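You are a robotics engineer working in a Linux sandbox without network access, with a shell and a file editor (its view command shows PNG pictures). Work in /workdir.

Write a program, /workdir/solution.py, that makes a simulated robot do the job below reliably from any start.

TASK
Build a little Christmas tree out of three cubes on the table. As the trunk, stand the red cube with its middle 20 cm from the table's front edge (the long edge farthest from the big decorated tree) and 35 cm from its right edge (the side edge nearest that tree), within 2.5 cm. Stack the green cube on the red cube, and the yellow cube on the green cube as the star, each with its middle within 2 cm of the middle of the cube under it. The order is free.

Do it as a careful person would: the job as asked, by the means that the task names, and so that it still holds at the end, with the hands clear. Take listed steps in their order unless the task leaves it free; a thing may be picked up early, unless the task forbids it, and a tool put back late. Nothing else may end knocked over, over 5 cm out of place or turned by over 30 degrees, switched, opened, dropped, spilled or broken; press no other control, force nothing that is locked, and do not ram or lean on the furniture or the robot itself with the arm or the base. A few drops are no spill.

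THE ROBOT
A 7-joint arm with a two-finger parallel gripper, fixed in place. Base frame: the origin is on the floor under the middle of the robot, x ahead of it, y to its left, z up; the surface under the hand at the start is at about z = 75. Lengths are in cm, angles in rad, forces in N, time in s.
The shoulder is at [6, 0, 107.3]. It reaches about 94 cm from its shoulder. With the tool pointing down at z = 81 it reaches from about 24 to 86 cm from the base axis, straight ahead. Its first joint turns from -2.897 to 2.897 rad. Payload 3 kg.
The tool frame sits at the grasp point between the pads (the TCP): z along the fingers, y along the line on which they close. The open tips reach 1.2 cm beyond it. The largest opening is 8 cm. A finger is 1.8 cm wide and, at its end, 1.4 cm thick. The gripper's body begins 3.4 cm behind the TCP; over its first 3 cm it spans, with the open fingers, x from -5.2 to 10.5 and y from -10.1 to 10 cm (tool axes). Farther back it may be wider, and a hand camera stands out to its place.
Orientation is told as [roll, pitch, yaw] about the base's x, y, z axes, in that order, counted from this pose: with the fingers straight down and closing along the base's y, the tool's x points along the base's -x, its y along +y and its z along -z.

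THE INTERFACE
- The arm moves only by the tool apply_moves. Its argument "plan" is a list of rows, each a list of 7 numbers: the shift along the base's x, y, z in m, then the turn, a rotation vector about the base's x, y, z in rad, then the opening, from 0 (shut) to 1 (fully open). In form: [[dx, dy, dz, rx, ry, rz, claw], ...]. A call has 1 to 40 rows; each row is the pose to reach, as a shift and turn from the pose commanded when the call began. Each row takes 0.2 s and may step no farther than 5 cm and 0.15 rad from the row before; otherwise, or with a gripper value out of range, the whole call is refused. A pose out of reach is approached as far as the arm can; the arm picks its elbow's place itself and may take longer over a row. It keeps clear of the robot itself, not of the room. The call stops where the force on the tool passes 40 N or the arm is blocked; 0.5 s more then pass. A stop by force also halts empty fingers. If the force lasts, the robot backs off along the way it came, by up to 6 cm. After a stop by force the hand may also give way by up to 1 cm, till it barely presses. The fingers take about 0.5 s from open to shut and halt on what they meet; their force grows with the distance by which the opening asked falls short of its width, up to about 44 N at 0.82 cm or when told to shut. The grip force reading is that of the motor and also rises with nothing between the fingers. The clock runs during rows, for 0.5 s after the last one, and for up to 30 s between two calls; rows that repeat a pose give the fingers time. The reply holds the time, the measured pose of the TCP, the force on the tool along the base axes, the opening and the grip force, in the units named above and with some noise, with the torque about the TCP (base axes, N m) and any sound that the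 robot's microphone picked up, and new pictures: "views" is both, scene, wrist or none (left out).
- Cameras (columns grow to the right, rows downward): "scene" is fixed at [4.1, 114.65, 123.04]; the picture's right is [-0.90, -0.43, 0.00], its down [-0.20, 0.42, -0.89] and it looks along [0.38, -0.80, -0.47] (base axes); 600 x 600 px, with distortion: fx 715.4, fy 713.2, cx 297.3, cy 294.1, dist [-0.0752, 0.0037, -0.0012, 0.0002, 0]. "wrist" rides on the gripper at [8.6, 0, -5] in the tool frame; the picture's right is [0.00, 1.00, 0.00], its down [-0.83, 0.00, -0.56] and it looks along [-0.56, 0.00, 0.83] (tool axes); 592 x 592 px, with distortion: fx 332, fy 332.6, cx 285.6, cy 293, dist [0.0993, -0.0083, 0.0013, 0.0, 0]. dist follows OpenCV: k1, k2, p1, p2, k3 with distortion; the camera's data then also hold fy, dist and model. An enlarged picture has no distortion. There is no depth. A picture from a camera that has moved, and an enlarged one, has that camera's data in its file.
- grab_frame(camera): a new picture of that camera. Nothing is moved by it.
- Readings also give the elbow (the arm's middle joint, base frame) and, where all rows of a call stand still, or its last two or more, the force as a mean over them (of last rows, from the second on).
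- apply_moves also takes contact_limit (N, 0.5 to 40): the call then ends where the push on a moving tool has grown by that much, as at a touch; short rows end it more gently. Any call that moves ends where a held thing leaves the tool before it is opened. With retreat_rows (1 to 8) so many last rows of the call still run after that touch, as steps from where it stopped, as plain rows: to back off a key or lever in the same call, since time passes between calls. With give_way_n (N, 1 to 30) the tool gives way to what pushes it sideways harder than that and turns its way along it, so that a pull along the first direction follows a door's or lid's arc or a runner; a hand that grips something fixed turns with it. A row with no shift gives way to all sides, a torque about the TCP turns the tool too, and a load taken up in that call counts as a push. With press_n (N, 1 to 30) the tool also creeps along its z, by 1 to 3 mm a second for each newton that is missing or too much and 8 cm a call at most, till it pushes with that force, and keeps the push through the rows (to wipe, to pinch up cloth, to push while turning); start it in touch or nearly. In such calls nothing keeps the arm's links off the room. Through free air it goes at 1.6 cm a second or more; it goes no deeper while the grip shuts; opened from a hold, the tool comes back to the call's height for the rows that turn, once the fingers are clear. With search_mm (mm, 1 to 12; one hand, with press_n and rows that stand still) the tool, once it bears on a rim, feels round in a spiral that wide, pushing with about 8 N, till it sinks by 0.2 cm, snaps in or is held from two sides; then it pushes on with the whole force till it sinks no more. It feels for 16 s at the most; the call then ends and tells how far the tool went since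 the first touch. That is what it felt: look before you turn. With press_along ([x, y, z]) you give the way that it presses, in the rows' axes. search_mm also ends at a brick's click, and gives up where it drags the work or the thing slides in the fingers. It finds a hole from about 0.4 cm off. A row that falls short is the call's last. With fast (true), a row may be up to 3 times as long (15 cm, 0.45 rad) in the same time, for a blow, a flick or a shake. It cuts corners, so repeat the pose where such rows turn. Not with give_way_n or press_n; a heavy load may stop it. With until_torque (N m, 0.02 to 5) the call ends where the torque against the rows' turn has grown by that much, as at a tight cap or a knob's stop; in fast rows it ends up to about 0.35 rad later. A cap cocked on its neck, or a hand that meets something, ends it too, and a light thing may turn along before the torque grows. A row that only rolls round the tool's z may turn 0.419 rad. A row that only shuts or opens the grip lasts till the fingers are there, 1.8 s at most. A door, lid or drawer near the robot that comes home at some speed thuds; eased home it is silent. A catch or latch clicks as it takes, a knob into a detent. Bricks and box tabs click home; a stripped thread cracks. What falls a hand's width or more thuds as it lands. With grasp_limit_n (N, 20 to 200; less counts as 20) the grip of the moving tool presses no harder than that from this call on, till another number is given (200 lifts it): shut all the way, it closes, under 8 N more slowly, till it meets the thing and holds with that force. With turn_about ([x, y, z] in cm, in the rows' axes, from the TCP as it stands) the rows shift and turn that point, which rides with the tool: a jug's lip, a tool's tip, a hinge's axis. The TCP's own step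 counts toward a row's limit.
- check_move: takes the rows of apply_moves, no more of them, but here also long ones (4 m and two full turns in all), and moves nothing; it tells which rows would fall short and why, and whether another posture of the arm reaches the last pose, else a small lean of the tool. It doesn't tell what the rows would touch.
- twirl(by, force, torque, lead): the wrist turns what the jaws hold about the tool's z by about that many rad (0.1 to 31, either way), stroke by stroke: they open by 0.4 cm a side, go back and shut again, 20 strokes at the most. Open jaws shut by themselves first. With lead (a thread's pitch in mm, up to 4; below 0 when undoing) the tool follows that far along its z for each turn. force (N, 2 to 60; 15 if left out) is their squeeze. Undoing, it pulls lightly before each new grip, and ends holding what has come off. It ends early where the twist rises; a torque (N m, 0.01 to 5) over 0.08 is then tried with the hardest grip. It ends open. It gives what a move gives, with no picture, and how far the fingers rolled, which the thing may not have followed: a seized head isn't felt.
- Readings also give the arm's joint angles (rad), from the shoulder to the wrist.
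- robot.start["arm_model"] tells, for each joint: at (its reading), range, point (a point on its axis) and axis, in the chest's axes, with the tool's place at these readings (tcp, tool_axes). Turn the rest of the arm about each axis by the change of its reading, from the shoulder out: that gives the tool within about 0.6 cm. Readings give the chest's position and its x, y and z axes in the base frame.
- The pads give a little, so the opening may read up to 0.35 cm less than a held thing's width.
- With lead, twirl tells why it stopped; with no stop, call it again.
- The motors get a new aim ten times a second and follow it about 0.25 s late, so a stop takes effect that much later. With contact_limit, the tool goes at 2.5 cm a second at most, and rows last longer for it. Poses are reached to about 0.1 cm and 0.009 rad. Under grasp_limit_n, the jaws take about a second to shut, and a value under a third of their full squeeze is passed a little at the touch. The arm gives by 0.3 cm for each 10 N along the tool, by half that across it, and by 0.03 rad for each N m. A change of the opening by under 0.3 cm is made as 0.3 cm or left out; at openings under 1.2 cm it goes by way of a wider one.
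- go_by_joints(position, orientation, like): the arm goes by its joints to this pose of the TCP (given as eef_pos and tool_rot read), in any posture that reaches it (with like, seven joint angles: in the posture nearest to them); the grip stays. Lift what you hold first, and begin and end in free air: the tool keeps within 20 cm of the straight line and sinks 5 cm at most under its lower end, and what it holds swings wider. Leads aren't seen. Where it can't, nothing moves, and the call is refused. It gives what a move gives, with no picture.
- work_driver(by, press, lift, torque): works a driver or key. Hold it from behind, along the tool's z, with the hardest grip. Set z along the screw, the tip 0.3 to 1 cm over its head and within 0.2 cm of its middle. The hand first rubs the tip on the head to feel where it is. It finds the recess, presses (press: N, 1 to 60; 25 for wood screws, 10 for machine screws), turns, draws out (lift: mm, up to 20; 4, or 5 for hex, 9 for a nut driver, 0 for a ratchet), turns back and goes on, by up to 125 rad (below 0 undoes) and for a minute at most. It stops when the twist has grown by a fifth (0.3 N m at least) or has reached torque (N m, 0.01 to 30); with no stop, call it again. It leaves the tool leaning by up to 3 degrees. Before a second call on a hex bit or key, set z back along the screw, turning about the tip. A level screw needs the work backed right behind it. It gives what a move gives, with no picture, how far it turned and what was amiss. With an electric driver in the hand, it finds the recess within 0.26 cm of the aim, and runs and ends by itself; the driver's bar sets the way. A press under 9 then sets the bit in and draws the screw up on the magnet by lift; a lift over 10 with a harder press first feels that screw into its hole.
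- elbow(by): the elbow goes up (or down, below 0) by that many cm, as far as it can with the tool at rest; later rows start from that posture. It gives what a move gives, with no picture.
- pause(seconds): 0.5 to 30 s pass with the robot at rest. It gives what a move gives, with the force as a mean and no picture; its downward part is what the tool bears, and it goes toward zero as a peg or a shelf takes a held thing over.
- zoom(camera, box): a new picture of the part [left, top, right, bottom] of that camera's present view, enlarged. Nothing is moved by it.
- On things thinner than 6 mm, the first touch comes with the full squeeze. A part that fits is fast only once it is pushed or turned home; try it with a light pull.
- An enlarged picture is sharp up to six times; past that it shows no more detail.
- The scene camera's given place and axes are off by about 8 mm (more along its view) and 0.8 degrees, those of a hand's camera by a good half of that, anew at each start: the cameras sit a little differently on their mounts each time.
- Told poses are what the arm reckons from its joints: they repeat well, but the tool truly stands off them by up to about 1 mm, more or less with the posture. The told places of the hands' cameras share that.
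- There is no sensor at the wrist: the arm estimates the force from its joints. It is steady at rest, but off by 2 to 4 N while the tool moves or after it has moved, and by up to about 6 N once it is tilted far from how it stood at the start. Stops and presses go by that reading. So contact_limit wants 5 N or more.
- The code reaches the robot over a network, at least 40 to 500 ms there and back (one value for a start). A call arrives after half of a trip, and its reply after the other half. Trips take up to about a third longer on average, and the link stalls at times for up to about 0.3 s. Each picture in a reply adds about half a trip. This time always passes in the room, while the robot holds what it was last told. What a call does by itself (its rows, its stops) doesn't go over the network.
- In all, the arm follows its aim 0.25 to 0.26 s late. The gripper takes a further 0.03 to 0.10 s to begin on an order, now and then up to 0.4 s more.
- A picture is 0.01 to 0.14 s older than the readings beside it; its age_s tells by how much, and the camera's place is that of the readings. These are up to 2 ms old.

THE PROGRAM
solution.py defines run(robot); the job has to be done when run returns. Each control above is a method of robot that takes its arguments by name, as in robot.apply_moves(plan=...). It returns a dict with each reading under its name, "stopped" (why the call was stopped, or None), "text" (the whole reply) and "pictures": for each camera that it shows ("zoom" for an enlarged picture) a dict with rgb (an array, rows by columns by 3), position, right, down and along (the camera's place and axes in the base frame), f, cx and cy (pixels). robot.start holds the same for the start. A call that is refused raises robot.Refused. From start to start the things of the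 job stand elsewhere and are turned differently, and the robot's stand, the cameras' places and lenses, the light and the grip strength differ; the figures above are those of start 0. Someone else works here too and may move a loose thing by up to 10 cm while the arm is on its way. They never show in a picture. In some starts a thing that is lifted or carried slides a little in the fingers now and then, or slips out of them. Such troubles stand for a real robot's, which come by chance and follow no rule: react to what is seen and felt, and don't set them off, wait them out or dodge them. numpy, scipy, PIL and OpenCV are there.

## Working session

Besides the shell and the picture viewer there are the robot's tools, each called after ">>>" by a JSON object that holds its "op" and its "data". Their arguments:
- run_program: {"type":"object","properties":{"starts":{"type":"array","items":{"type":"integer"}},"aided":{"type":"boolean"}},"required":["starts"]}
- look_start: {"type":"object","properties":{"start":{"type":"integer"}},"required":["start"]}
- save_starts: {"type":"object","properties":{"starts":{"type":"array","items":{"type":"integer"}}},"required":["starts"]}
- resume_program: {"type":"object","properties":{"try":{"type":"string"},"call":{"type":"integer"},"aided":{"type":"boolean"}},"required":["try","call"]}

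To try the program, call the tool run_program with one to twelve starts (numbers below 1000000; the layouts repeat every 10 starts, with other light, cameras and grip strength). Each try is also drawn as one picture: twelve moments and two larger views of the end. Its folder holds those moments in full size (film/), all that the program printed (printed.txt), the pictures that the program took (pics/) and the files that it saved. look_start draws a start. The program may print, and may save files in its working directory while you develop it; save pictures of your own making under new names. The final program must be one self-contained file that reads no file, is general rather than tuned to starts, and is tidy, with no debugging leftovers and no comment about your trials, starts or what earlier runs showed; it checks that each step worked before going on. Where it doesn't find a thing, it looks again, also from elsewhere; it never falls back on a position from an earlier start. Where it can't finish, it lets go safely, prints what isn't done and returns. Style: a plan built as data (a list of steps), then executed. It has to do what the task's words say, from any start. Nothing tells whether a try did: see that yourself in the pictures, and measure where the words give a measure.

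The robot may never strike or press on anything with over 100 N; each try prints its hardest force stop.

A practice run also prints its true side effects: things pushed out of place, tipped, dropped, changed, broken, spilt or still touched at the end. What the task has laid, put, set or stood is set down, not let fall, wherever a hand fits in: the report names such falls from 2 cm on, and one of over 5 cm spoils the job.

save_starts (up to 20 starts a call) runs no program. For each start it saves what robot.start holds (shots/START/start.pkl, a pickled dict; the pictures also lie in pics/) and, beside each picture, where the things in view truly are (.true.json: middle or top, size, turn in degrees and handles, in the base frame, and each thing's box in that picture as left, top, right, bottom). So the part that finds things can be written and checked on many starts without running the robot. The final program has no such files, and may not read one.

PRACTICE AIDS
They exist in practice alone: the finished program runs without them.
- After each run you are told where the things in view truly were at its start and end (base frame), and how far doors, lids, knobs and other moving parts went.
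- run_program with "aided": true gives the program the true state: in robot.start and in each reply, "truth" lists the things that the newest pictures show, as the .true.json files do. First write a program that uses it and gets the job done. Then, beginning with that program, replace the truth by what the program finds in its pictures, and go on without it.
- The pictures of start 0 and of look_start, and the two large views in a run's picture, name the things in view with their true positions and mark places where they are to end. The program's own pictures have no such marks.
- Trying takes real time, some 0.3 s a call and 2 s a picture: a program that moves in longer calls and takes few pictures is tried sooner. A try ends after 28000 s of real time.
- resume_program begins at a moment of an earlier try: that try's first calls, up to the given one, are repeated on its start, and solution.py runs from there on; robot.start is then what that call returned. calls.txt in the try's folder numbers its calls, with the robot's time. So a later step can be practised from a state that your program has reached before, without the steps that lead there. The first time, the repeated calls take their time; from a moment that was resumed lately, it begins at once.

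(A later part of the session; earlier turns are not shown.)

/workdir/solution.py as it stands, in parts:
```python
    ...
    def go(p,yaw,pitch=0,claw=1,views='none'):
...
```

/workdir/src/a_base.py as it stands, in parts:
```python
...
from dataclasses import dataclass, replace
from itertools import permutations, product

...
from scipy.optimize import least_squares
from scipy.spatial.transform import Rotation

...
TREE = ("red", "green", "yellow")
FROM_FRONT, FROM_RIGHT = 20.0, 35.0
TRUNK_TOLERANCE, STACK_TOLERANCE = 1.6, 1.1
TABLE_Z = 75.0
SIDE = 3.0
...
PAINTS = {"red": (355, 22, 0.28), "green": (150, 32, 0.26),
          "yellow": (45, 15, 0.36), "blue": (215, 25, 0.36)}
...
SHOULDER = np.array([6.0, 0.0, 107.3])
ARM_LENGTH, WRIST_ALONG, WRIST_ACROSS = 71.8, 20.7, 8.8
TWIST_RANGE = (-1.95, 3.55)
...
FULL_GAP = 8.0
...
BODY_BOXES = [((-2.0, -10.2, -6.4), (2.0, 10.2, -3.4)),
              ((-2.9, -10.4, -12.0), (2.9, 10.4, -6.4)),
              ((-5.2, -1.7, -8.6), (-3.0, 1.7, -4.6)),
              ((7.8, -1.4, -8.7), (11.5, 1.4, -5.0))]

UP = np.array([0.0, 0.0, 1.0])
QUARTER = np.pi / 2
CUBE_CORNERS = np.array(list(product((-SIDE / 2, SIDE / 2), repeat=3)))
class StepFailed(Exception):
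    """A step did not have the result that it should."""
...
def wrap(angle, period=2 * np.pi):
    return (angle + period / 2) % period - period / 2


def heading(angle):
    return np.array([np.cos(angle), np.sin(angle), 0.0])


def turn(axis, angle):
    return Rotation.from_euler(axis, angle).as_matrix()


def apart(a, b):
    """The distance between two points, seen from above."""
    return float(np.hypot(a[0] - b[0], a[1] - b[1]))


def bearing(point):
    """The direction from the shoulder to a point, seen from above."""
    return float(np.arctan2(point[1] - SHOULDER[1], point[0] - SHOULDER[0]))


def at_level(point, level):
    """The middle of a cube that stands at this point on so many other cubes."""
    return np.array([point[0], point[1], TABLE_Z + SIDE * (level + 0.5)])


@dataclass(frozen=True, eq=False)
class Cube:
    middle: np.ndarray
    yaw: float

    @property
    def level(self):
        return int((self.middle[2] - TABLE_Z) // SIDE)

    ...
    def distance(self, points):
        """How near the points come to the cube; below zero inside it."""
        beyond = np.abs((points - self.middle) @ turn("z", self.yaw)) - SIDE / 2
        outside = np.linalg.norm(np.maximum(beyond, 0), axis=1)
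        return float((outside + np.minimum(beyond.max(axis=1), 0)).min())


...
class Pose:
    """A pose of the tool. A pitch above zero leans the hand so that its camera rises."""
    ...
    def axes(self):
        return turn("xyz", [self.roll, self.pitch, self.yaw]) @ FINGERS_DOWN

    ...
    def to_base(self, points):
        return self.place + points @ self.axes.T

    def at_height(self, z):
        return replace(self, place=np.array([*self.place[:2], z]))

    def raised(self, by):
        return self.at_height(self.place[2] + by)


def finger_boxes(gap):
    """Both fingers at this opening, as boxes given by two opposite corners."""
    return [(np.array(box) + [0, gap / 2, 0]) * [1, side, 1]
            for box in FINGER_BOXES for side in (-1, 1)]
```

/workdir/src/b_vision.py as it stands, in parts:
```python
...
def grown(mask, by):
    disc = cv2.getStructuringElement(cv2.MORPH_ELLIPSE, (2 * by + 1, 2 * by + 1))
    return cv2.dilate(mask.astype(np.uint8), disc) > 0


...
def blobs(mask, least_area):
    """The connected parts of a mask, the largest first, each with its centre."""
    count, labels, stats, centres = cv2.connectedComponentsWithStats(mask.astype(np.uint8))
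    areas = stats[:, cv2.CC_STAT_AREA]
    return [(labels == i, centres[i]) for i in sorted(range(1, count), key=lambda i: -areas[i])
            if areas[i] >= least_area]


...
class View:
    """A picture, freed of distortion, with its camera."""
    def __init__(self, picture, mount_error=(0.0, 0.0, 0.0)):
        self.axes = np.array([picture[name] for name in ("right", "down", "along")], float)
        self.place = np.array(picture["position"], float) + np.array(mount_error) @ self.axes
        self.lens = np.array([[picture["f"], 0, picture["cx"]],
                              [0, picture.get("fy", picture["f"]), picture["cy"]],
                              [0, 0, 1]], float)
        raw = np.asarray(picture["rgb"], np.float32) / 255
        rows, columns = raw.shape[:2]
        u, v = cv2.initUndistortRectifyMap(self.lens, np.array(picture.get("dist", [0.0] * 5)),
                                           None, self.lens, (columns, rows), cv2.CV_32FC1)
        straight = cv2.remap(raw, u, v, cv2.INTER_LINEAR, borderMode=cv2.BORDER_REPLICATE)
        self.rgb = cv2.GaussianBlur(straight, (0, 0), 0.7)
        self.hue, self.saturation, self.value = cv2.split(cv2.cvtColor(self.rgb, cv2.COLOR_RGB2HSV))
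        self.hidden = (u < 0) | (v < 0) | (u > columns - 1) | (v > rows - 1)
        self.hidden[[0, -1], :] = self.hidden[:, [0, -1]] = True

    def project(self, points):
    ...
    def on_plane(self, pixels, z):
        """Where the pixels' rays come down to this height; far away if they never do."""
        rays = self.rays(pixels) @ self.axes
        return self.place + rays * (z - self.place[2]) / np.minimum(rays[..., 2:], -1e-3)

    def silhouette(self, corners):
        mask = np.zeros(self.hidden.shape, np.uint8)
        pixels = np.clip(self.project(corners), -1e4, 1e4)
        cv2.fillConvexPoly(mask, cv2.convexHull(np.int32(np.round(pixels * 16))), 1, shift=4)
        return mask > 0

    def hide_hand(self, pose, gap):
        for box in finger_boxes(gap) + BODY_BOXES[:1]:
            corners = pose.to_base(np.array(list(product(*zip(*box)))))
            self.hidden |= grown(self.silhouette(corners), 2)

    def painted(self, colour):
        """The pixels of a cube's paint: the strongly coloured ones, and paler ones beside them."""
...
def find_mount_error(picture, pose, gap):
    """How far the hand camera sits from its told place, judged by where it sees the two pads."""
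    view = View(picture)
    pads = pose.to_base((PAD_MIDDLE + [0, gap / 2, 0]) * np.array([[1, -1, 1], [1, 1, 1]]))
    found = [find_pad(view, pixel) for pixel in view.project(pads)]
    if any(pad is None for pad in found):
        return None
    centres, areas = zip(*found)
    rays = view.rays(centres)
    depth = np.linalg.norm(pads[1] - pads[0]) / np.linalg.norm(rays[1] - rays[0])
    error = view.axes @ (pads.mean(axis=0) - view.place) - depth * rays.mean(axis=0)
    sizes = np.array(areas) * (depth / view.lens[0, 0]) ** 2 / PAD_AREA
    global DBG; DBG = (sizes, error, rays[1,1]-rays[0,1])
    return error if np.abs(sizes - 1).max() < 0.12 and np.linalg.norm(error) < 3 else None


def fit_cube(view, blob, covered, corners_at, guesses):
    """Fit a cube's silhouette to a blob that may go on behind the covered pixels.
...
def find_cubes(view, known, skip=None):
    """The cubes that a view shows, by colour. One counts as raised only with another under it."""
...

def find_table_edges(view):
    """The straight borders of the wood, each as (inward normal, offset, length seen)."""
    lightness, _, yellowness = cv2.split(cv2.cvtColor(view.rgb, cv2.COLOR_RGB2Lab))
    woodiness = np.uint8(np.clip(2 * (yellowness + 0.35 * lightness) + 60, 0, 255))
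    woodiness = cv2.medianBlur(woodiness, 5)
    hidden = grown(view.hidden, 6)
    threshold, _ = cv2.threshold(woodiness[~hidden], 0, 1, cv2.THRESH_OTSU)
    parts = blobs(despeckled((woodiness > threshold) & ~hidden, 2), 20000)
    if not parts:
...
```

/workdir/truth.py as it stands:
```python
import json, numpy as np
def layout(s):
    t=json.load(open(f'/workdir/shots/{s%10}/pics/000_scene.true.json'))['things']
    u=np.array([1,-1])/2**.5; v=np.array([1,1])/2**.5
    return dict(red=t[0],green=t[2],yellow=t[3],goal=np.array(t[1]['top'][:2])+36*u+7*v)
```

```bash
cd /workdir; sed -i 's/np.abs(sizes - 1).max() < 0.12/np.abs(sizes - 1).max() < 0.2/; /global DBG/d' src/b_vision.py; sed -i '/^CAMERA_PLACE/d; s/^from itertools import/from functools import lru_cache\nfrom itertools import/' src/a_base.py
python3 - <<'EOF'
s=open('/workdir/src/b_vision.py').read()
b=s.index('def find_table_edges')
s=s[:b]+'''def find_hold(view, colour, pose, last):
    """How the cube sits between the fingers now, or None if it cannot be made out."""
    def corners_at(p):
        return pose.to_base(np.array(p[:3]) + CUBE_CORNERS @ turn("y", p[3]))

    guesses = [[*last.offset, last.pitch + extra] for extra in (0.0, -0.5, 0.5)]
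    expected = view.silhouette(corners_at(guesses[0]))
    parts = [blob for blob, _ in blobs(view.painted(colour), 2000)]
    if not parts:
        return None
    blob = max(parts, key=lambda part: (part & expected).sum())
    (x, _, z, pitch), quality = fit_cube(view, blob, view.cut_off, corners_at, guesses)
    if quality < 0.75 or np.hypot(x, z) > SIDE:
        return None
    turned = wrap(pitch - last.pitch, QUARTER)
    return Hold(np.array([x, 0.0, z]), last.pitch + (turned if abs(turned) > 0.06 else 0.0))


def find_clutter(view, near):
    """Points of low dark things, such as a plug and its lead, around a place on the table."""
    taken = view.hidden | np.any([view.painted(colour) for colour in PAINTS], axis=0)
    dark = (view.value < 0.35 * np.median(view.value)) & ~grown(taken, 8)
    points = view.on_plane(np.argwhere(dark[::4, ::4])[:, ::-1] * 4, TABLE_Z + 0.8)
    return points[np.linalg.norm(points - near, axis=1) < 9]


'''+s[b:]
s=s.replace('''        self.hidden = (u < 0) | (v < 0) | (u > columns - 1) | (v > rows - 1)
        self.hidden[[0, -1], :] = self.hidden[:, [0, -1]] = True
''','''        self.cut_off = (u < 0) | (v < 0) | (u > columns - 1) | (v > rows - 1)
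        self.cut_off[[0, -1], :] = self.cut_off[:, [0, -1]] = True
        self.hidden = self.cut_off.copy()
''')
s=s.replace('''        for box in finger_boxes(gap) + BODY_BOXES[:1]:
            corners = pose.to_base(np.array(list(product(*zip(*box)))))
            self.hidden |= grown(self.silhouette(corners), 2)
''','''        """Mark what the hand's body cuts off from the picture and what its fingers hide."""
        def shape(box):
            return grown(self.silhouette(pose.to_base(np.array(list(product(*zip(*box)))))), 2)

        self.cut_off |= shape(BODY_BOXES[0])
        self.hidden = self.cut_off | np.any([shape(box) for box in finger_boxes(gap)], axis=0)
''')
open('/workdir/src/b_vision.py','w').write(s)
s=open('/workdir/src/a_base.py').read()
s=s.replace('''def finger_boxes''','''@dataclass(frozen=True, eq=False)
class Hold:
    """A held cube's middle in the tool frame, and the tool's pitch at which the cube is level."""
    offset: np.ndarray
    pitch: float


def finger_boxes''').replace('from scipy.spatial.transform','from scipy.spatial.distance import cdist\nfrom scipy.spatial.transform')
open('/workdir/src/a_base.py','w').write(s)
EOF
cat > src/c_motion.py <<'EOF'

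# ---------------------------------------------------------------- choosing poses

def skin(boxes):
    """Points all over the faces of some boxes."""
    points = []
    for box in np.array(boxes, float):
        grid = np.array(list(product(*(np.linspace(a, b, 2 + int(abs(b - a) / 0.8))
                                       for a, b in box.T))))
        points.append(grid[(np.isclose(grid, box[0]) | np.isclose(grid, box[1])).any(axis=1)])
    return np.vstack(points)


@lru_cache(maxsize=None)
def hand_skin(gap):
    return skin(finger_boxes(gap) + BODY_BOXES)


def room_for_hand(pose, gap, cubes, clutter=()):
    """How far the hand stays from the cubes and the clutter, up to 2; 0 if it meets the table."""
    points = pose.to_base(hand_skin(gap))
    if points[:, 2].min() < TABLE_Z + 0.25:
        return 0.0
    rooms = [cube.distance(points) for cube in cubes]
    low = points[points[:, 2] < TABLE_Z + 2]
    if len(clutter) and len(low):
        rooms.append(max(cdist(low, clutter).min(), 0.4))
    return min([2.0, *rooms])


def spare_reach(pose):
    """How much farther the arm could stretch at this pose."""
    twists = np.clip(pose.twist + np.linspace(-1.3, 1.3, 27), *TWIST_RANGE)
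    wrists = np.column_stack([WRIST_ACROSS * np.cos(twists), WRIST_ACROSS * np.sin(twists),
                              np.full(len(twists), -WRIST_ALONG)])
    return ARM_LENGTH - np.linalg.norm(pose.to_base(wrists) - SHOULDER, axis=1).min()


def strain(pose, now):
    """A cost for stretching the arm and for turning the wrist; infinite out of reach."""
    spare = spare_reach(pose)
    if spare < 0.1 or not TWIST_RANGE[0] < pose.twist < TWIST_RANGE[1]:
        return np.inf
    return 0.4 * max(1.5 - spare, 0) ** 2 + 0.12 * abs(pose.twist - now.twist)


def crowding(room):
    """A cost for passing close to things; infinite where the hand might touch them."""
    return np.inf if room < 0.25 else 0.8 / room


def cheapest_first(options):
    return [choice for cost, choice in sorted(options, key=lambda o: o[0]) if cost < np.inf]


def grasps(cube, others, clutter, now):
    """Ways to grasp a cube as (pose, opening): upright and square unless reach or room forbid."""
    options = []
    for face, skew, pitch in product(range(4), np.linspace(-0.5, 0.5, 11), PITCHES):
        tips_below_tcp = 1.2 * np.cos(pitch) + 0.9 * abs(np.sin(pitch))
        back = (TIP_HEIGHT + tips_below_tcp - SIDE / 2) / np.cos(pitch)
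        pose = Pose(cube.middle, cube.yaw + face * QUARTER + skew, pitch)
        pose = replace(pose, place=pose.to_base(-back * UP))
        cost = strain(pose, now) + abs(pitch) + 3 * abs(skew) + 6 * skew ** 2
        if cost == np.inf:
            continue
        for gap in (7.0, 6.0, 5.2, 4.5, 4.0):
            play = (gap - SIDE * (np.cos(skew) + abs(np.sin(skew)))) / 2
            if play > 0.4:
                room = room_for_hand(pose, gap, others, clutter)
                options.append((cost + crowding(room) + 0.5 * crowding(play), (pose, gap)))
    return cheapest_first(options)


def settings(target, hold, others, now):
    """Poses that stand the held cube at the target: level and square unless room forbids."""
    beside = [cube for cube in others if cube.level >= target.level]
    level_pitch = wrap(hold.pitch - np.mean(PITCHES), QUARTER) + np.mean(PITCHES)
    options = []
    for yaw, lean in product(np.arange(16) * QUARTER / 4, (0.0, -0.1, 0.1, -0.2, 0.2)):
        pose = Pose(target.middle, target.yaw + yaw, level_pitch + lean)
        pose = replace(pose, place=pose.to_base(-hold.offset))
        corners = Cube(target.middle, pose.yaw).corners()
        room = min([room_for_hand(pose, RELEASE_GAP, beside),
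                    *(cube.distance(corners) for cube in beside)])
        cost = strain(pose, now) + crowding(room) + 1.5 * abs(wrap(yaw, QUARTER)) + 15 * abs(lean)
        options.append((cost, (pose, RELEASE_GAP)))
    return cheapest_first(options)


def lookout(direction, distance, height, pitch):
    """A pose for looking outward over the table, so far from the shoulder and so high above it."""
    pose = Pose(SHOULDER + distance * heading(direction), direction, pitch)
    return pose.at_height(TABLE_Z + height)


# ---------------------------------------------------------------- moving the arm

def way_between(start, end, stride):
    """Poses that ease from one pose to another on an arc around the shoulder."""
    a, b = (np.array([apart(p.place, SHOULDER), bearing(p.place), p.place[2],
                      bearing(p.place) + p.twist, p.pitch, p.roll]) for p in (start, end))
    change = b - a
    length = np.linalg.norm(change[:3] * [1, max(a[0], b[0]), 1])
    angle = np.hypot(change[3], change[4]) + abs(change[5])
    count = 1 + int(1.4 * max(length / stride, angle / 0.135))
    time = np.arange(1, count + 1) / count
    way = a + np.outer(time - 0.4 * np.sin(2 * np.pi * time) / (2 * np.pi), change)
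    return [Pose(SHOULDER + radius * heading(direction), *angles).at_height(z)
            for radius, direction, z, *angles in way]


class Arm:
    """Moves the hand between poses and keeps its latest readings."""

    def __init__(self, robot):
        self.robot = robot
        self.reading = robot.start
        self.opening = min(self.gap / FULL_GAP, 1.0)

    @property
    def pose(self):
        roll, pitch, yaw = self.reading["tool_rot"]
        return Pose(np.array(self.reading["eef_pos"], float), yaw, pitch, roll)

    @property
    def gap(self):
        return self.reading["finger_gap"]

    def rows(self, poses):
        now = self.pose
        return [[*((pose.place - now.place) / 100).tolist(),
                 *Rotation.from_matrix(pose.axes @ now.axes.T).as_rotvec().tolist(), self.opening]
                for pose in poses]

    def is_over(self, pose, within):
        now = self.pose
        angle = Rotation.from_matrix(pose.axes @ now.axes.T).magnitude()
        return apart(pose.place, now.place) < within and angle < 0.15

    def can_come_down_to(self, pose):
        way = way_between(self.pose, pose.raised(4), 4.5)[::-3][::-1] + [pose]
        return "fall short" not in self.robot.check_move(plan=self.rows(way))["text"]

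    def follow(self, goal, stride, **options):
        """Go toward the goal. Returns why the arm stopped on the way, or None."""
        way = way_between(self.pose, goal, stride)
        for part in np.array_split(np.arange(len(way)), 1 + len(way) // 25):
            rows = self.rows([way[i] for i in part])
            self.reading = self.robot.apply_moves(plan=rows + rows[-1:], **options)
            if self.reading["stopped"]:
                break
        return self.reading["stopped"]

    def move(self, goal, stride=4.5):
        stop = self.follow(goal, stride)
        if stop or np.linalg.norm(self.pose.place - goal.place) > 1.0:
            raise StepFailed(stop or "the arm fell short of its goal")

    def travel(self, goal, height, stride=4.5):
        """Go to the goal, moving sideways only at this height or above."""
        if apart(self.pose.place, goal.place) > 1.0 or not self.is_over(goal, np.inf):
            self.rise_to(height, stride)
            if goal.place[2] < height - 0.5:
                self.move(goal.at_height(height), stride)
        self.move(goal, stride)

    def rise_to(self, height, stride=3.0):
        if self.pose.place[2] < height - 0.5:
            self.move(self.pose.at_height(height), stride)

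    def feel_toward(self, goal, stride):
        """Go slowly toward the goal and stop at a touch. Tells whether the arm stopped."""
        return bool(self.follow(goal, stride, contact_limit=TOUCH_FORCE))

    def aim_gap(self, gap):
        """Have the fingers go to this opening during the next move."""
        self.opening = gap / FULL_GAP

    def set_gap(self, gap):
        self.aim_gap(gap)
        self.reading = self.robot.apply_moves(plan=[[0.0] * 6 + [self.opening]] * 4)

EOF
cat > src/d_job.py <<'EOF'

# ---------------------------------------------------------------- the steps

class Builder:
    """Carries out the steps of a plan and keeps track of what it has seen."""

    def __init__(self, robot):
        self.robot = robot
        self.arm = Arm(robot)
        self.mount_error = None
        self.spot = None
        self.spot_measured = False
        self.cubes = {}
        self.in_view = {}
        self.held = None
        self.hold = None

    def execute(self, plan):
        for step, *arguments in plan:
            print(step.__name__.replace("_", " "), *arguments)
            step(self, *arguments)

    def built(self):
        """How many cubes of the tree stand as they should, counted from the trunk up."""
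        for count, colour in enumerate(TREE):
            cube = self.cubes.get(colour)
            if cube is None or self.spot is None or cube.level != count:
                return count
            tolerance = STACK_TOLERANCE if count else TRUNK_TOLERANCE
            if apart(cube.middle, self.place_in_tree(count).middle) > tolerance:
                return count
        return len(TREE)

    def place_in_tree(self, level):
        below = self.cubes[TREE[level - 1]] if level else self.spot
        return Cube(at_level(below.middle, level), below.yaw)

    def others(self, colour):
        return [cube for c, cube in self.cubes.items() if c != colour]

    def passing_height(self):
        """The height at which the hand, and a cube in it, pass over all the other cubes."""
        levels = 1 + max((cube.level for cube in self.cubes.values()), default=len(TREE) - 1)
        return TABLE_Z + levels * SIDE + (3.2 + self.hold.offset[2] if self.held else 6.0)

    def picture(self, camera):
        return self.robot.grab_frame(camera=camera)["pictures"][camera]

    def look(self):
        """Take a picture with the hand camera and note the cubes that it shows well."""
        picture = self.picture("wrist")
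        if self.mount_error is None:
            self.mount_error = find_mount_error(picture, self.arm.pose, self.arm.gap)
        view = View(picture) if self.mount_error is None else View(picture, self.mount_error)
        view.hide_hand(self.arm.pose, self.arm.gap)
        self.in_view = {colour: cube
                        for colour, cube in find_cubes(view, self.cubes, self.held).items()
                        if apart(cube.middle, view.place) < 2.5 * (view.place - cube.middle)[2]}
        self.cubes.update(self.in_view)
        if self.held:
            self.check_grip()
            self.hold = find_hold(view, self.held, self.arm.pose, self.hold) or self.hold
        return view

    def look_from(self, pose):
        self.arm.rise_to(self.passing_height())
        self.arm.aim_gap(FULL_GAP)
        self.arm.move(pose)
        return self.look()

    def look_at_tree(self, side=0.0):
        """Look at the trunk's place from low enough to see the sides of stacked cubes."""
        yaw = bearing(self.spot.middle) + side
        self.look_from(Pose(self.spot.middle - 13 * heading(yaw), yaw).at_height(TABLE_Z + 16))

    def grips_cube(self):
        return SIDE - 0.7 < self.arm.gap < 1.45 * SIDE

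    def check_grip(self):
        if not self.grips_cube():
            raise StepFailed(f"the {self.held} cube has left the fingers")

    def choose(self, options, purpose):
        for pose, gap in options[:40]:
            if self.arm.can_come_down_to(pose):
                return pose, gap
        raise StepFailed(f"the hand has no room or reach to {purpose}")

    def survey(self):
        """Find the cubes and the table's corner afresh, from as many places as it takes."""
        self.cubes = {}
        rough = find_cubes(View(self.picture("scene")), {})
        places = [cube.middle for cube in rough.values()] or [self.arm.pose.place]
        ahead = bearing(self.spot.middle if self.spot else np.median(places, axis=0))
        if self.spot:
            self.look_at_tree()
        for side, *stance in LOOKOUTS:
            if self.spot and all(colour in self.cubes for colour in TREE):
                return
            earlier = dict(self.cubes)
            view = self.look_from(lookout(ahead + side, *stance))
            self.cubes.update(earlier)
            self.spot = self.spot or find_trunk_spot(view)
        self.cubes = {**rough, **self.cubes}
        missing = [f"the {colour} cube" for colour in TREE if colour not in self.cubes]
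        if missing or not self.spot:
            raise StepFailed("cannot find " + (" or ".join(missing) or "the table's corner"))

    def measure_spot(self):
        """Measure the trunk's place again from close above the table's corner."""
        for inside, height in ((20, 24), (26, 30), (22, 34)):
            if self.spot_measured:
                return
            yaw = self.spot.yaw
            place = (self.spot.middle + (15 - FROM_FRONT) * heading(yaw)
                     + (inside - FROM_RIGHT) * heading(yaw + QUARTER))
            spot = find_trunk_spot(self.look_from(
                lookout(bearing(place), np.clip(apart(place, SHOULDER), 35, 70), height, 0.45)))
            if spot:
                self.spot_measured = apart(spot.middle, self.spot.middle) < 2.0
                self.spot = spot
        if not self.spot_measured:
            self.spot = None
            raise StepFailed("the views of the table's edges do not agree")

    def pick(self, colour):
        """Grasp a cube where it is last seen to be, and lift it."""
        clutter, fresh = (), False
        for _ in range(7):
            cube = self.cubes[colour]
            grasp, gap = self.choose(grasps(cube, self.others(colour), clutter, self.arm.pose),
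                                     f"grasp the {colour} cube")
            self.arm.aim_gap(gap)
            if fresh and self.arm.is_over(grasp, 1.5) and self.close_on(colour, grasp, gap):
                self.arm.rise_to(self.passing_height(), CARRY_STRIDE)
                self.look()
                return
            self.arm.travel(grasp.raised(7), self.passing_height())
            clutter, fresh = find_clutter(self.look(), cube.middle), colour in self.in_view
            if not fresh:
                self.look_from(grasp.raised(17))
                if colour not in self.in_view:
                    raise StepFailed(f"the {colour} cube is not where it was")
        raise StepFailed(f"the {colour} cube could not be grasped")

    def close_on(self, colour, grasp, gap):
        """Come down around the cube and shut the fingers if it is still there."""
        cube = self.cubes[colour]
        self.arm.move(grasp.raised(5))
        self.arm.feel_toward(grasp, 0.6)
        if self.arm.pose.place[2] > grasp.place[2] + 0.5:
            return False
        self.look()
        if colour not in self.in_view or apart(self.cubes[colour].middle, cube.middle) > 0.8:
            return False
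        self.arm.set_gap(0.0)
        if not self.grips_cube():
            self.arm.set_gap(gap)
            return False
        pose = self.arm.pose
        offset = (self.cubes.pop(colour).middle - pose.place) @ pose.axes
        self.held, self.hold = colour, Hold(offset * [1, 0, 1], pose.pitch)
        return True

    def place(self, colour):
        """Stand the held cube at its place in the tree."""
        level = TREE.index(colour)

        def target(close):
            if self.built() < level or close and level and TREE[level - 1] not in self.in_view:
                raise StepFailed(f"what the {colour} cube should stand on is not in place")
            return self.place_in_tree(level)

        self.set_down(target)

    def set_aside(self):
        """Stand the held cube on a free part of the table near the tree."""
        ring = [self.spot.middle + 12 * heading(angle) for angle in np.arange(16) * QUARTER / 4]

        def cost(place):
            room = min([9.0, *(apart(place, cube.middle) for cube in self.cubes.values())])
            return apart(place, self.arm.pose.place) - 10 * room

        self.set_down(lambda close: Cube(min(ring, key=cost), self.spot.yaw))

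    def set_down(self, target):
        """Bring the held cube over its target, lower it until it bears, and let go."""
        for attempt in range(7):
            goal = target(close=attempt > 0)
            pose, gap = self.choose(settings(goal, self.hold, self.others(None), self.arm.pose),
                                    f"set the {self.held} cube down")
            if attempt and self.arm.is_over(pose, 1.0) and self.lower_onto(goal, pose):
                self.release(gap)
                return
            self.arm.travel(pose.raised(1.7), self.passing_height(), CARRY_STRIDE)
            self.look()
        raise StepFailed(f"the {self.held} cube could not be set down")

    def lower_onto(self, goal, pose):
        """Lower the held cube until it touches. Tells whether it then stands at the goal."""
        if not self.arm.is_over(pose, 0.15):
            self.arm.move(pose.raised(1.2), CARRY_STRIDE)
        self.arm.feel_toward(pose.raised(-0.8), 0.2)
        self.look()
        middle = self.arm.pose.to_base(self.hold.offset)
        lean = wrap(self.arm.pose.pitch - self.hold.pitch, QUARTER)
        return (apart(middle, goal.middle) < 0.6 and abs(middle[2] - goal.middle[2]) < 0.6
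                and abs(lean) < 0.25)

    def release(self, gap):
        pose = self.arm.pose
        self.arm.set_gap(gap)
        self.cubes[self.held] = Cube(pose.to_base(self.hold.offset), pose.yaw)
        self.held = None
        self.arm.rise_to(self.passing_height(), 2.0)

    def inspect(self, colour):
        """See that the tree stands as it should up to this cube."""
        count = TREE.index(colour) + 1
        for side in (0.0, 0.7, -0.7):
            self.look_at_tree(side)
            if all(c in self.in_view for c in TREE[:count]) and self.built() >= count:
                return
        raise StepFailed(f"the tree does not stand right up to the {colour} cube")

    def free_hand(self):
        """Put away what the hand still holds and rise clear of the cubes."""
        if self.held and self.grips_cube():
            self.set_aside()
        self.held = None
        self.arm.rise_to(CLEAR_HEIGHT)

    def let_go(self):
        """Lower what the hand still holds until it bears, open, and rise clear."""
        if self.held and self.grips_cube():
            self.arm.feel_toward(self.arm.pose.at_height(TABLE_Z + 1.3), 0.3)
            self.release(RELEASE_GAP)
        self.arm.rise_to(CLEAR_HEIGHT)


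# ---------------------------------------------------------------- the plan

TAKE_STOCK = [(Builder.free_hand,), (Builder.survey,), (Builder.measure_spot,)]
GIVE_UP = [(Builder.let_go,)]


def building_plan(cubes, spot, built):
    """The steps that finish the tree, when so many of its cubes already stand right."""
    to_do = TREE[built:]
    in_the_way = [colour for colour in to_do
                  if cubes[colour].level or not built and apart(cubes[colour].middle, spot.middle) < 6]
    in_the_way.sort(key=lambda colour: (-cubes[colour].level, colour == to_do[0]))
    if in_the_way and in_the_way[-1] == to_do[0]:
        in_the_way.pop()
    plan = []
    for colour in in_the_way:
        plan += [(Builder.pick, colour), (Builder.set_aside,)]
    for colour in to_do:
        plan += [(Builder.pick, colour), (Builder.place, colour), (Builder.inspect, colour)]
    return plan or [(Builder.inspect, TREE[-1])]


def run(robot):
    builder = Builder(robot)

    def succeeds(plan):
        try:
            builder.execute(plan)
        except (StepFailed, robot.Refused) as trouble:
            print("Trouble:", trouble)
            return False
        return True

    for _ in range(ROUNDS):
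        if succeeds(TAKE_STOCK) and succeeds(
                building_plan(builder.cubes, builder.spot, builder.built())):
            print("Done: the red, green and yellow cubes stand stacked at the trunk's place.")
            return
    succeeds(GIVE_UP)
    unplaced = TREE[min(builder.built(), len(TREE) - 1):]
    print("Not done. Not seen to stand in the tree:", ", ".join(unplaced))
EOF
python3 - <<'EOF'
s=open('/workdir/src/a_base.py').read()
s=s.replace('''UP = np.array''','''# The way of working.
PITCHES = np.linspace(-0.4, 0.9, 14)
TIP_HEIGHT = 0.65
RELEASE_GAP = 5.0
TOUCH_FORCE = 6.0
CARRY_STRIDE = 3.0
CLEAR_HEIGHT = TABLE_Z + 15.0
ROUNDS = 8
# Where to look from: turn to the side, distance from the shoulder, height and pitch.
LOOKOUTS = [(-0.1, 50, 35, 0.3), (-0.55, 48, 35, 0.4), (0.45, 50, 35, 0.2), (0.1, 60, 28, 0.1),
            (-0.2, 40, 38, 0.5), (-1.1, 48, 35, 0.4), (1.0, 48, 35, 0.4)]

UP = np.array''')
open('/workdir/src/a_base.py','w').write(s)
EOF
cat > src/z_debug.py <<'EOF'


import pickle as _pk, time as _tm
np.set_printoptions(precision=2, suppress=True, linewidth=200)
_LOG = []; _F = open('dbg.txt', 'w'); _print = print
def dbg(*a): _print(*a, file=_F, flush=True)
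def print(*a):
    dbg('##', *a)
    if str(a[0])[:4] in ('Trou', 'Done', 'Not '): _print(*a)
class _Spy:
    def __init__(s, r): s._r = r; s.start = r.start; s.Refused = r.Refused; s.last = None
    def __getattr__(s, n):
        def call(**k):
            r = getattr(s._r, n)(**k); s.last = r
            if n == 'apply_moves':
                extra = [l for l in r['text'].split('\n') if l.split(':')[0] not in ('clock', 'eef_pos', 'tool_rot', 'ft_force', 'ft_torque', 'finger_gap', 'gripper_force', 'joint angles', 'elbow', 'chest position', 'chest axes', "joints allow a turn about the tool's z of") and 'mean' not in l]
                dbg('   mv', len(k['plan']), 'T' if 'contact_limit' in k else '', 't', r['clock'], r['eef_pos'], r['tool_rot'], 'F', r['ft_force'], 'gap', r['finger_gap'], r['gripper_force'], *extra)
            if n == 'check_move' and 'every row' not in r['text']: dbg('   chk', r['text'][:200])
            return r
        return call
_look = Builder.look
def _dlook(self):
    rec = dict(pose=vars(self.arm.pose), gap=self.arm.gap, held=self.held, known={c: vars(x) for c, x in self.cubes.items()}, hold=self.hold and vars(self.hold))
    try:
        return _look(self)
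    finally:
        r = self.robot.last; pic = dict(r['pictures']['wrist']); pic['rgb'] = cv2.imencode('.png', pic['rgb'])[1]
        rec.update(pic=pic, truth=r.get('truth'), mount=self.mount_error); _LOG.append(rec)
        T = r.get('truth') or []
        if isinstance(T, dict): T = T.get('things', [])
        T = [t for t in T if t['name'] == 'cube']
        def err(m, yaw=None):
            if not T: return ''
            t = min(T, key=lambda t: np.linalg.norm(t['centre'] - m))
            return f" err{m - t['centre']}" + (f" {np.degrees(wrap(yaw - np.radians(t['yaw']), QUARTER)):.0f}d" if yaw is not None else f" tilt{t.get('tilt')}")
        o = '; '.join(f"{c} {x.middle} {np.degrees(x.yaw):.0f}" + err(x.middle, x.yaw) for c, x in self.in_view.items())
        if self.held: o += f" HOLD {self.hold.offset} {self.hold.pitch:.2f}" + err(self.arm.pose.to_base(self.hold.offset))
        dbg(' look', len(_LOG) - 1, o)
Builder.look = _dlook
_choose = Builder.choose
def _dchoose(self, options, purpose):
    p, g = _choose(self, options, purpose)
    c = [x for k, x in self.cubes.items() if k in purpose]
    dbg(' chose', purpose, p.place, f"twist {p.twist:.2f} pitch {p.pitch:.2f} gap {g} spare {spare_reach(p):.1f} room {room_for_hand(p, g, [x for k, x in self.cubes.items() if k not in purpose]):.2f}", f"skew {wrap(p.yaw - c[0].yaw, QUARTER):.2f}" if c else '')
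    return p, g
Builder.choose = _dchoose
_fts = find_trunk_spot
def find_trunk_spot(v):
    s = _fts(v); dbg(' spot', s and (s.middle, round(np.degrees(s.yaw), 1))); return s
_run = run
def run(robot):
    try: _run(_Spy(robot))
    finally:
        dbg('mount', _LOG and _LOG[-1]['mount'], 'cpu', _tm.process_time()); _pk.dump(_LOG, open('log.pkl', 'wb'))
EOF
cat > build.sh <<'EOF'
#!/bin/bash
cd /workdir; cat src/a_base.py src/b_vision.py src/c_motion.py src/d_job.py > core.py
if [ "$1" = final ]; then cp core.py solution.py; else cat core.py src/z_debug.py $1 > solution.py; fi
python3 -c "import core"
EOF
chmod +x build.sh; ./build.sh
cat > t3.py <<'EOF'
import pickle,time
from core import *
from truth import layout
np.set_printoptions(precision=2,suppress=True,linewidth=200)
B={}
for s in range(10):
    L=layout(s); bl=[]
    for k in range(s,60,10):
        f=find_cubes(View(pickle.load(open(f'shots/{k}/start.pkl','rb'))['pictures']['scene']),{})
        if 'blue' in f and 'red' in f: bl.append(f['blue'].middle-f['red'].middle+L['red']['centre'])
    cubes={c:Cube(np.array(L[c]['centre']),np.radians(L[c]['yaw'])) for c in TREE}; cubes['blue']=Cube(np.median(bl,0),np.pi/4); B[s]=cubes['blue'].middle
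    for c in TREE:
        t=time.time(); o=[x for k,x in cubes.items() if k!=c]
        p,g=grasps(cubes[c],o,(),lookout(.9,45,16,0))[0]
        print(s,c,f"r {apart(cubes[c].middle,SHOULDER):.1f} twist {p.twist:.2f} pitch {p.pitch:.1f} skew {wrap(p.yaw-cubes[c].yaw,QUARTER):.1f} gap {g} spare {spare_reach(p):.1f} room {room_for_hand(p,g,o):.1f} {time.time()-t:.1f}s")
pickle.dump(B,open('blue.pkl','wb'))
EOF
python3 t3.py
```

```text
0 red r 79.1 twist -0.82 pitch -0.1 skew 0.0 gap 7.0 spare 2.1 room 2.0 0.4s
0 green r 72.4 twist -0.51 pitch 0.0 skew 0.0 gap 7.0 spare 7.4 room 2.0 0.7s
0 yellow r 70.0 twist -0.37 pitch 0.0 skew 0.0 gap 7.0 spare 9.8 room 2.0 0.9s
1 red r 86.6 twist 2.66 pitch 0.5 skew 0.3 gap 7.0 spare 0.5 room 0.7 0.1s
1 green r 80.3 twist 0.42 pitch -0.1 skew 0.0 gap 7.0 spare 1.4 room 2.0 0.4s
1 yellow r 81.2 twist -0.43 pitch -0.2 skew 0.0 gap 7.0 spare 2.0 room 2.0 0.3s
2 red r 77.9 twist -0.32 pitch 0.0 skew 0.0 gap 7.0 spare 2.0 room 2.0 0.6s
2 green r 78.7 twist -0.63 pitch 0.0 skew 0.0 gap 7.0 spare 1.2 room 2.0 0.5s
2 yellow r 75.7 twist 1.53 pitch 0.0 skew 0.0 gap 7.0 spare 4.2 room 2.0 0.8s
3 red r 74.7 twist -0.62 pitch 0.0 skew 0.0 gap 7.0 spare 5.2 room 2.0 0.7s
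3 green r 73.0 twist 0.43 pitch 0.0 skew 0.0 gap 7.0 spare 6.9 room 2.0 0.7s
3 yellow r 72.2 twist 0.32 pitch 0.0 skew 0.0 gap 7.0 spare 7.7 room 2.0 0.8s
4 red r 74.7 twist -0.74 pitch 0.0 skew 0.0 gap 7.0 spare 5.2 room 2.0 0.6s
4 green r 75.3 twist -1.02 pitch 0.0 skew 0.0 gap 7.0 spare 4.6 room 2.0 0.6s
4 yellow r 72.2 twist -1.17 pitch 0.0 skew 0.0 gap 7.0 spare 7.6 room 2.0 0.8s
5 red r 84.6 twist -0.30 pitch -0.4 skew -0.1 gap 7.0 spare 1.8 room 1.0 0.2s
5 green r 82.5 twist 0.56 pitch -0.3 skew 0.0 gap 7.0 spare 2.0 room 2.0 0.3s
5 yellow r 80.5 twist -0.54 pitch -0.1 skew 0.0 gap 7.0 spare 1.1 room 2.0 0.4s
6 red r 75.7 twist 0.99 pitch 0.0 skew 0.0 gap 7.0 spare 4.2 room 2.0 0.7s
6 green r 75.0 twist 0.46 pitch 0.0 skew 0.0 gap 7.0 spare 4.9 room 2.0 0.7s
6 yellow r 72.9 twist 0.13 pitch 0.0 skew 0.0 gap 7.0 spare 7.0 room 2.0 0.9s
7 red r 72.1 twist -0.49 pitch 0.0 skew 0.0 gap 7.0 spare 7.8 room 2.0 0.8s
7 green r 78.9 twist -0.10 pitch 0.0 skew 0.0 gap 7.0 spare 1.1 room 2.0 0.6s
7 yellow r 71.7 twist 0.57 pitch 0.0 skew 0.0 gap 7.0 spare 8.2 room 2.0 0.8s
8 red r 82.2 twist -0.09 pitch -0.2 skew 0.0 gap 7.0 spare 1.4 room 2.0 0.4s
8 green r 81.8 twist -0.42 pitch -0.2 skew 0.0 gap 7.0 spare 1.5 room 1.6 0.4s
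8 yellow r 79.4 twist 1.43 pitch -0.1 skew 0.0 gap 7.0 spare 0.8 room 2.0 0.8s
9 red r 75.9 twist -0.24 pitch 0.0 skew 0.0 gap 7.0 spare 4.0 room 2.0 0.7s
9 green r 74.4 twist -1.09 pitch 0.0 skew 0.0 gap 7.0 spare 5.5 room 2.0 0.7s
9 yellow r 71.4 twist -1.50 pitch 0.0 skew 0.0 gap 7.0 spare 8.4 room 2.0 0.9s
```

>>> {"op": "run_program", "data": {"starts": [0,1], "aided": true}}

```text
start 0: the program ran to its end; ended at 130 s after 79 calls; force stops 0; side effects: none; picture: runs/007_start0/film.png
truly, at the start (base frame, cm): cube middle [29.2, 75.6, 76.5], turned -64.0 degrees; table front edge top [7.1, 63.6, 75.0], turned -45.0 degrees; cube middle [59.8, 48.5, 76.5], turned -167.0 degrees; cube middle [47.9, 56.1, 76.5], turned -58.0 degrees
truly, at the end (base frame, cm): cube middle [37.5, 42.6, 76.5], turned -45.0 degrees; table front edge top [7.1, 63.6, 75.0], turned -45.0 degrees; cube middle [37.0, 42.1, 79.5], turned -136.0 degrees; cube middle [37.0, 42.1, 82.5], turned -46.0 degrees; barrel plug middle [68.4, 58.8, 75.5], turned 153.0 degrees
Done: the red, green and yellow cubes stand stacked at the trunk's place.

start 1: the program ran to its end; ended at 591 s after 400 calls; force stops 0; side effects: none; picture: runs/007_start1/film.png
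truly, at the start (base frame, cm): cube middle [32.1, 82.6, 76.5], turned -62.0 degrees; table front edge top [3.5, 67.2, 75.0], turned -45.0 degrees; cube middle [62.7, 56.8, 76.5], turned -21.0 degrees; cube middle [46.9, 70.2, 76.5], turned 125.0 degrees
truly, at the end (base frame, cm): cube middle [35.1, 46.6, 76.5], turned -45.0 degrees; table front edge top [3.5, 67.2, 75.0], turned -45.0 degrees; cube middle [34.6, 46.1, 79.5], turned -44.0 degrees; cube middle [46.9, 70.2, 76.5], turned 125.0 degrees; barrel plug middle [64.9, 62.4, 75.5], turned 153.0 degrees; ferrite bead middle [67.1, 67.9, 75.6], turned 155.0 degrees; cube middle [26.1, 79.9, 76.5], turned -45.0 degrees; fairy light middle [61.5, 93.9, 75.5]; fairy light middle [70.6, 86.3, 75.9]; fairy light middle [64.5, 93.1, 76.1]; fairy light middle [66.4, 91.6, 76.2]; pine cone ornament middle [71.2, 91.1, 87.8], turned -24.0 degrees; fairy light middle [69.3, 89.9, 76.4]; fairy light middle [62.0, 97.2, 76.3]; fairy light middle [76.8, 78.7, 75.2]; fairy light middle [76.6, 83.8, 76.6]
truly, parts that move: read key slides from 0 (shut) to 2 (open) mm: -0 at the start, -0 to -0 on the way, -0 at the end; turntable key slides from 0 (shut) to 2 (open) mm: -0 at the start, -0 to -0 on the way, -0 at the end
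Trouble: what the green cube should stand on is not in place
Trouble: the yellow cube could not be grasped
Trouble: the yellow cube could not be grasped
Trouble: the yellow cube could not be grasped
Trouble: the yellow cube could not be grasped
Trouble: the yellow cube could not be grasped
Trouble: the yellow cube could not be grasped
Trouble: the yellow cube could not be grasped
Not done. Not seen to stand in the tree: yellow
```

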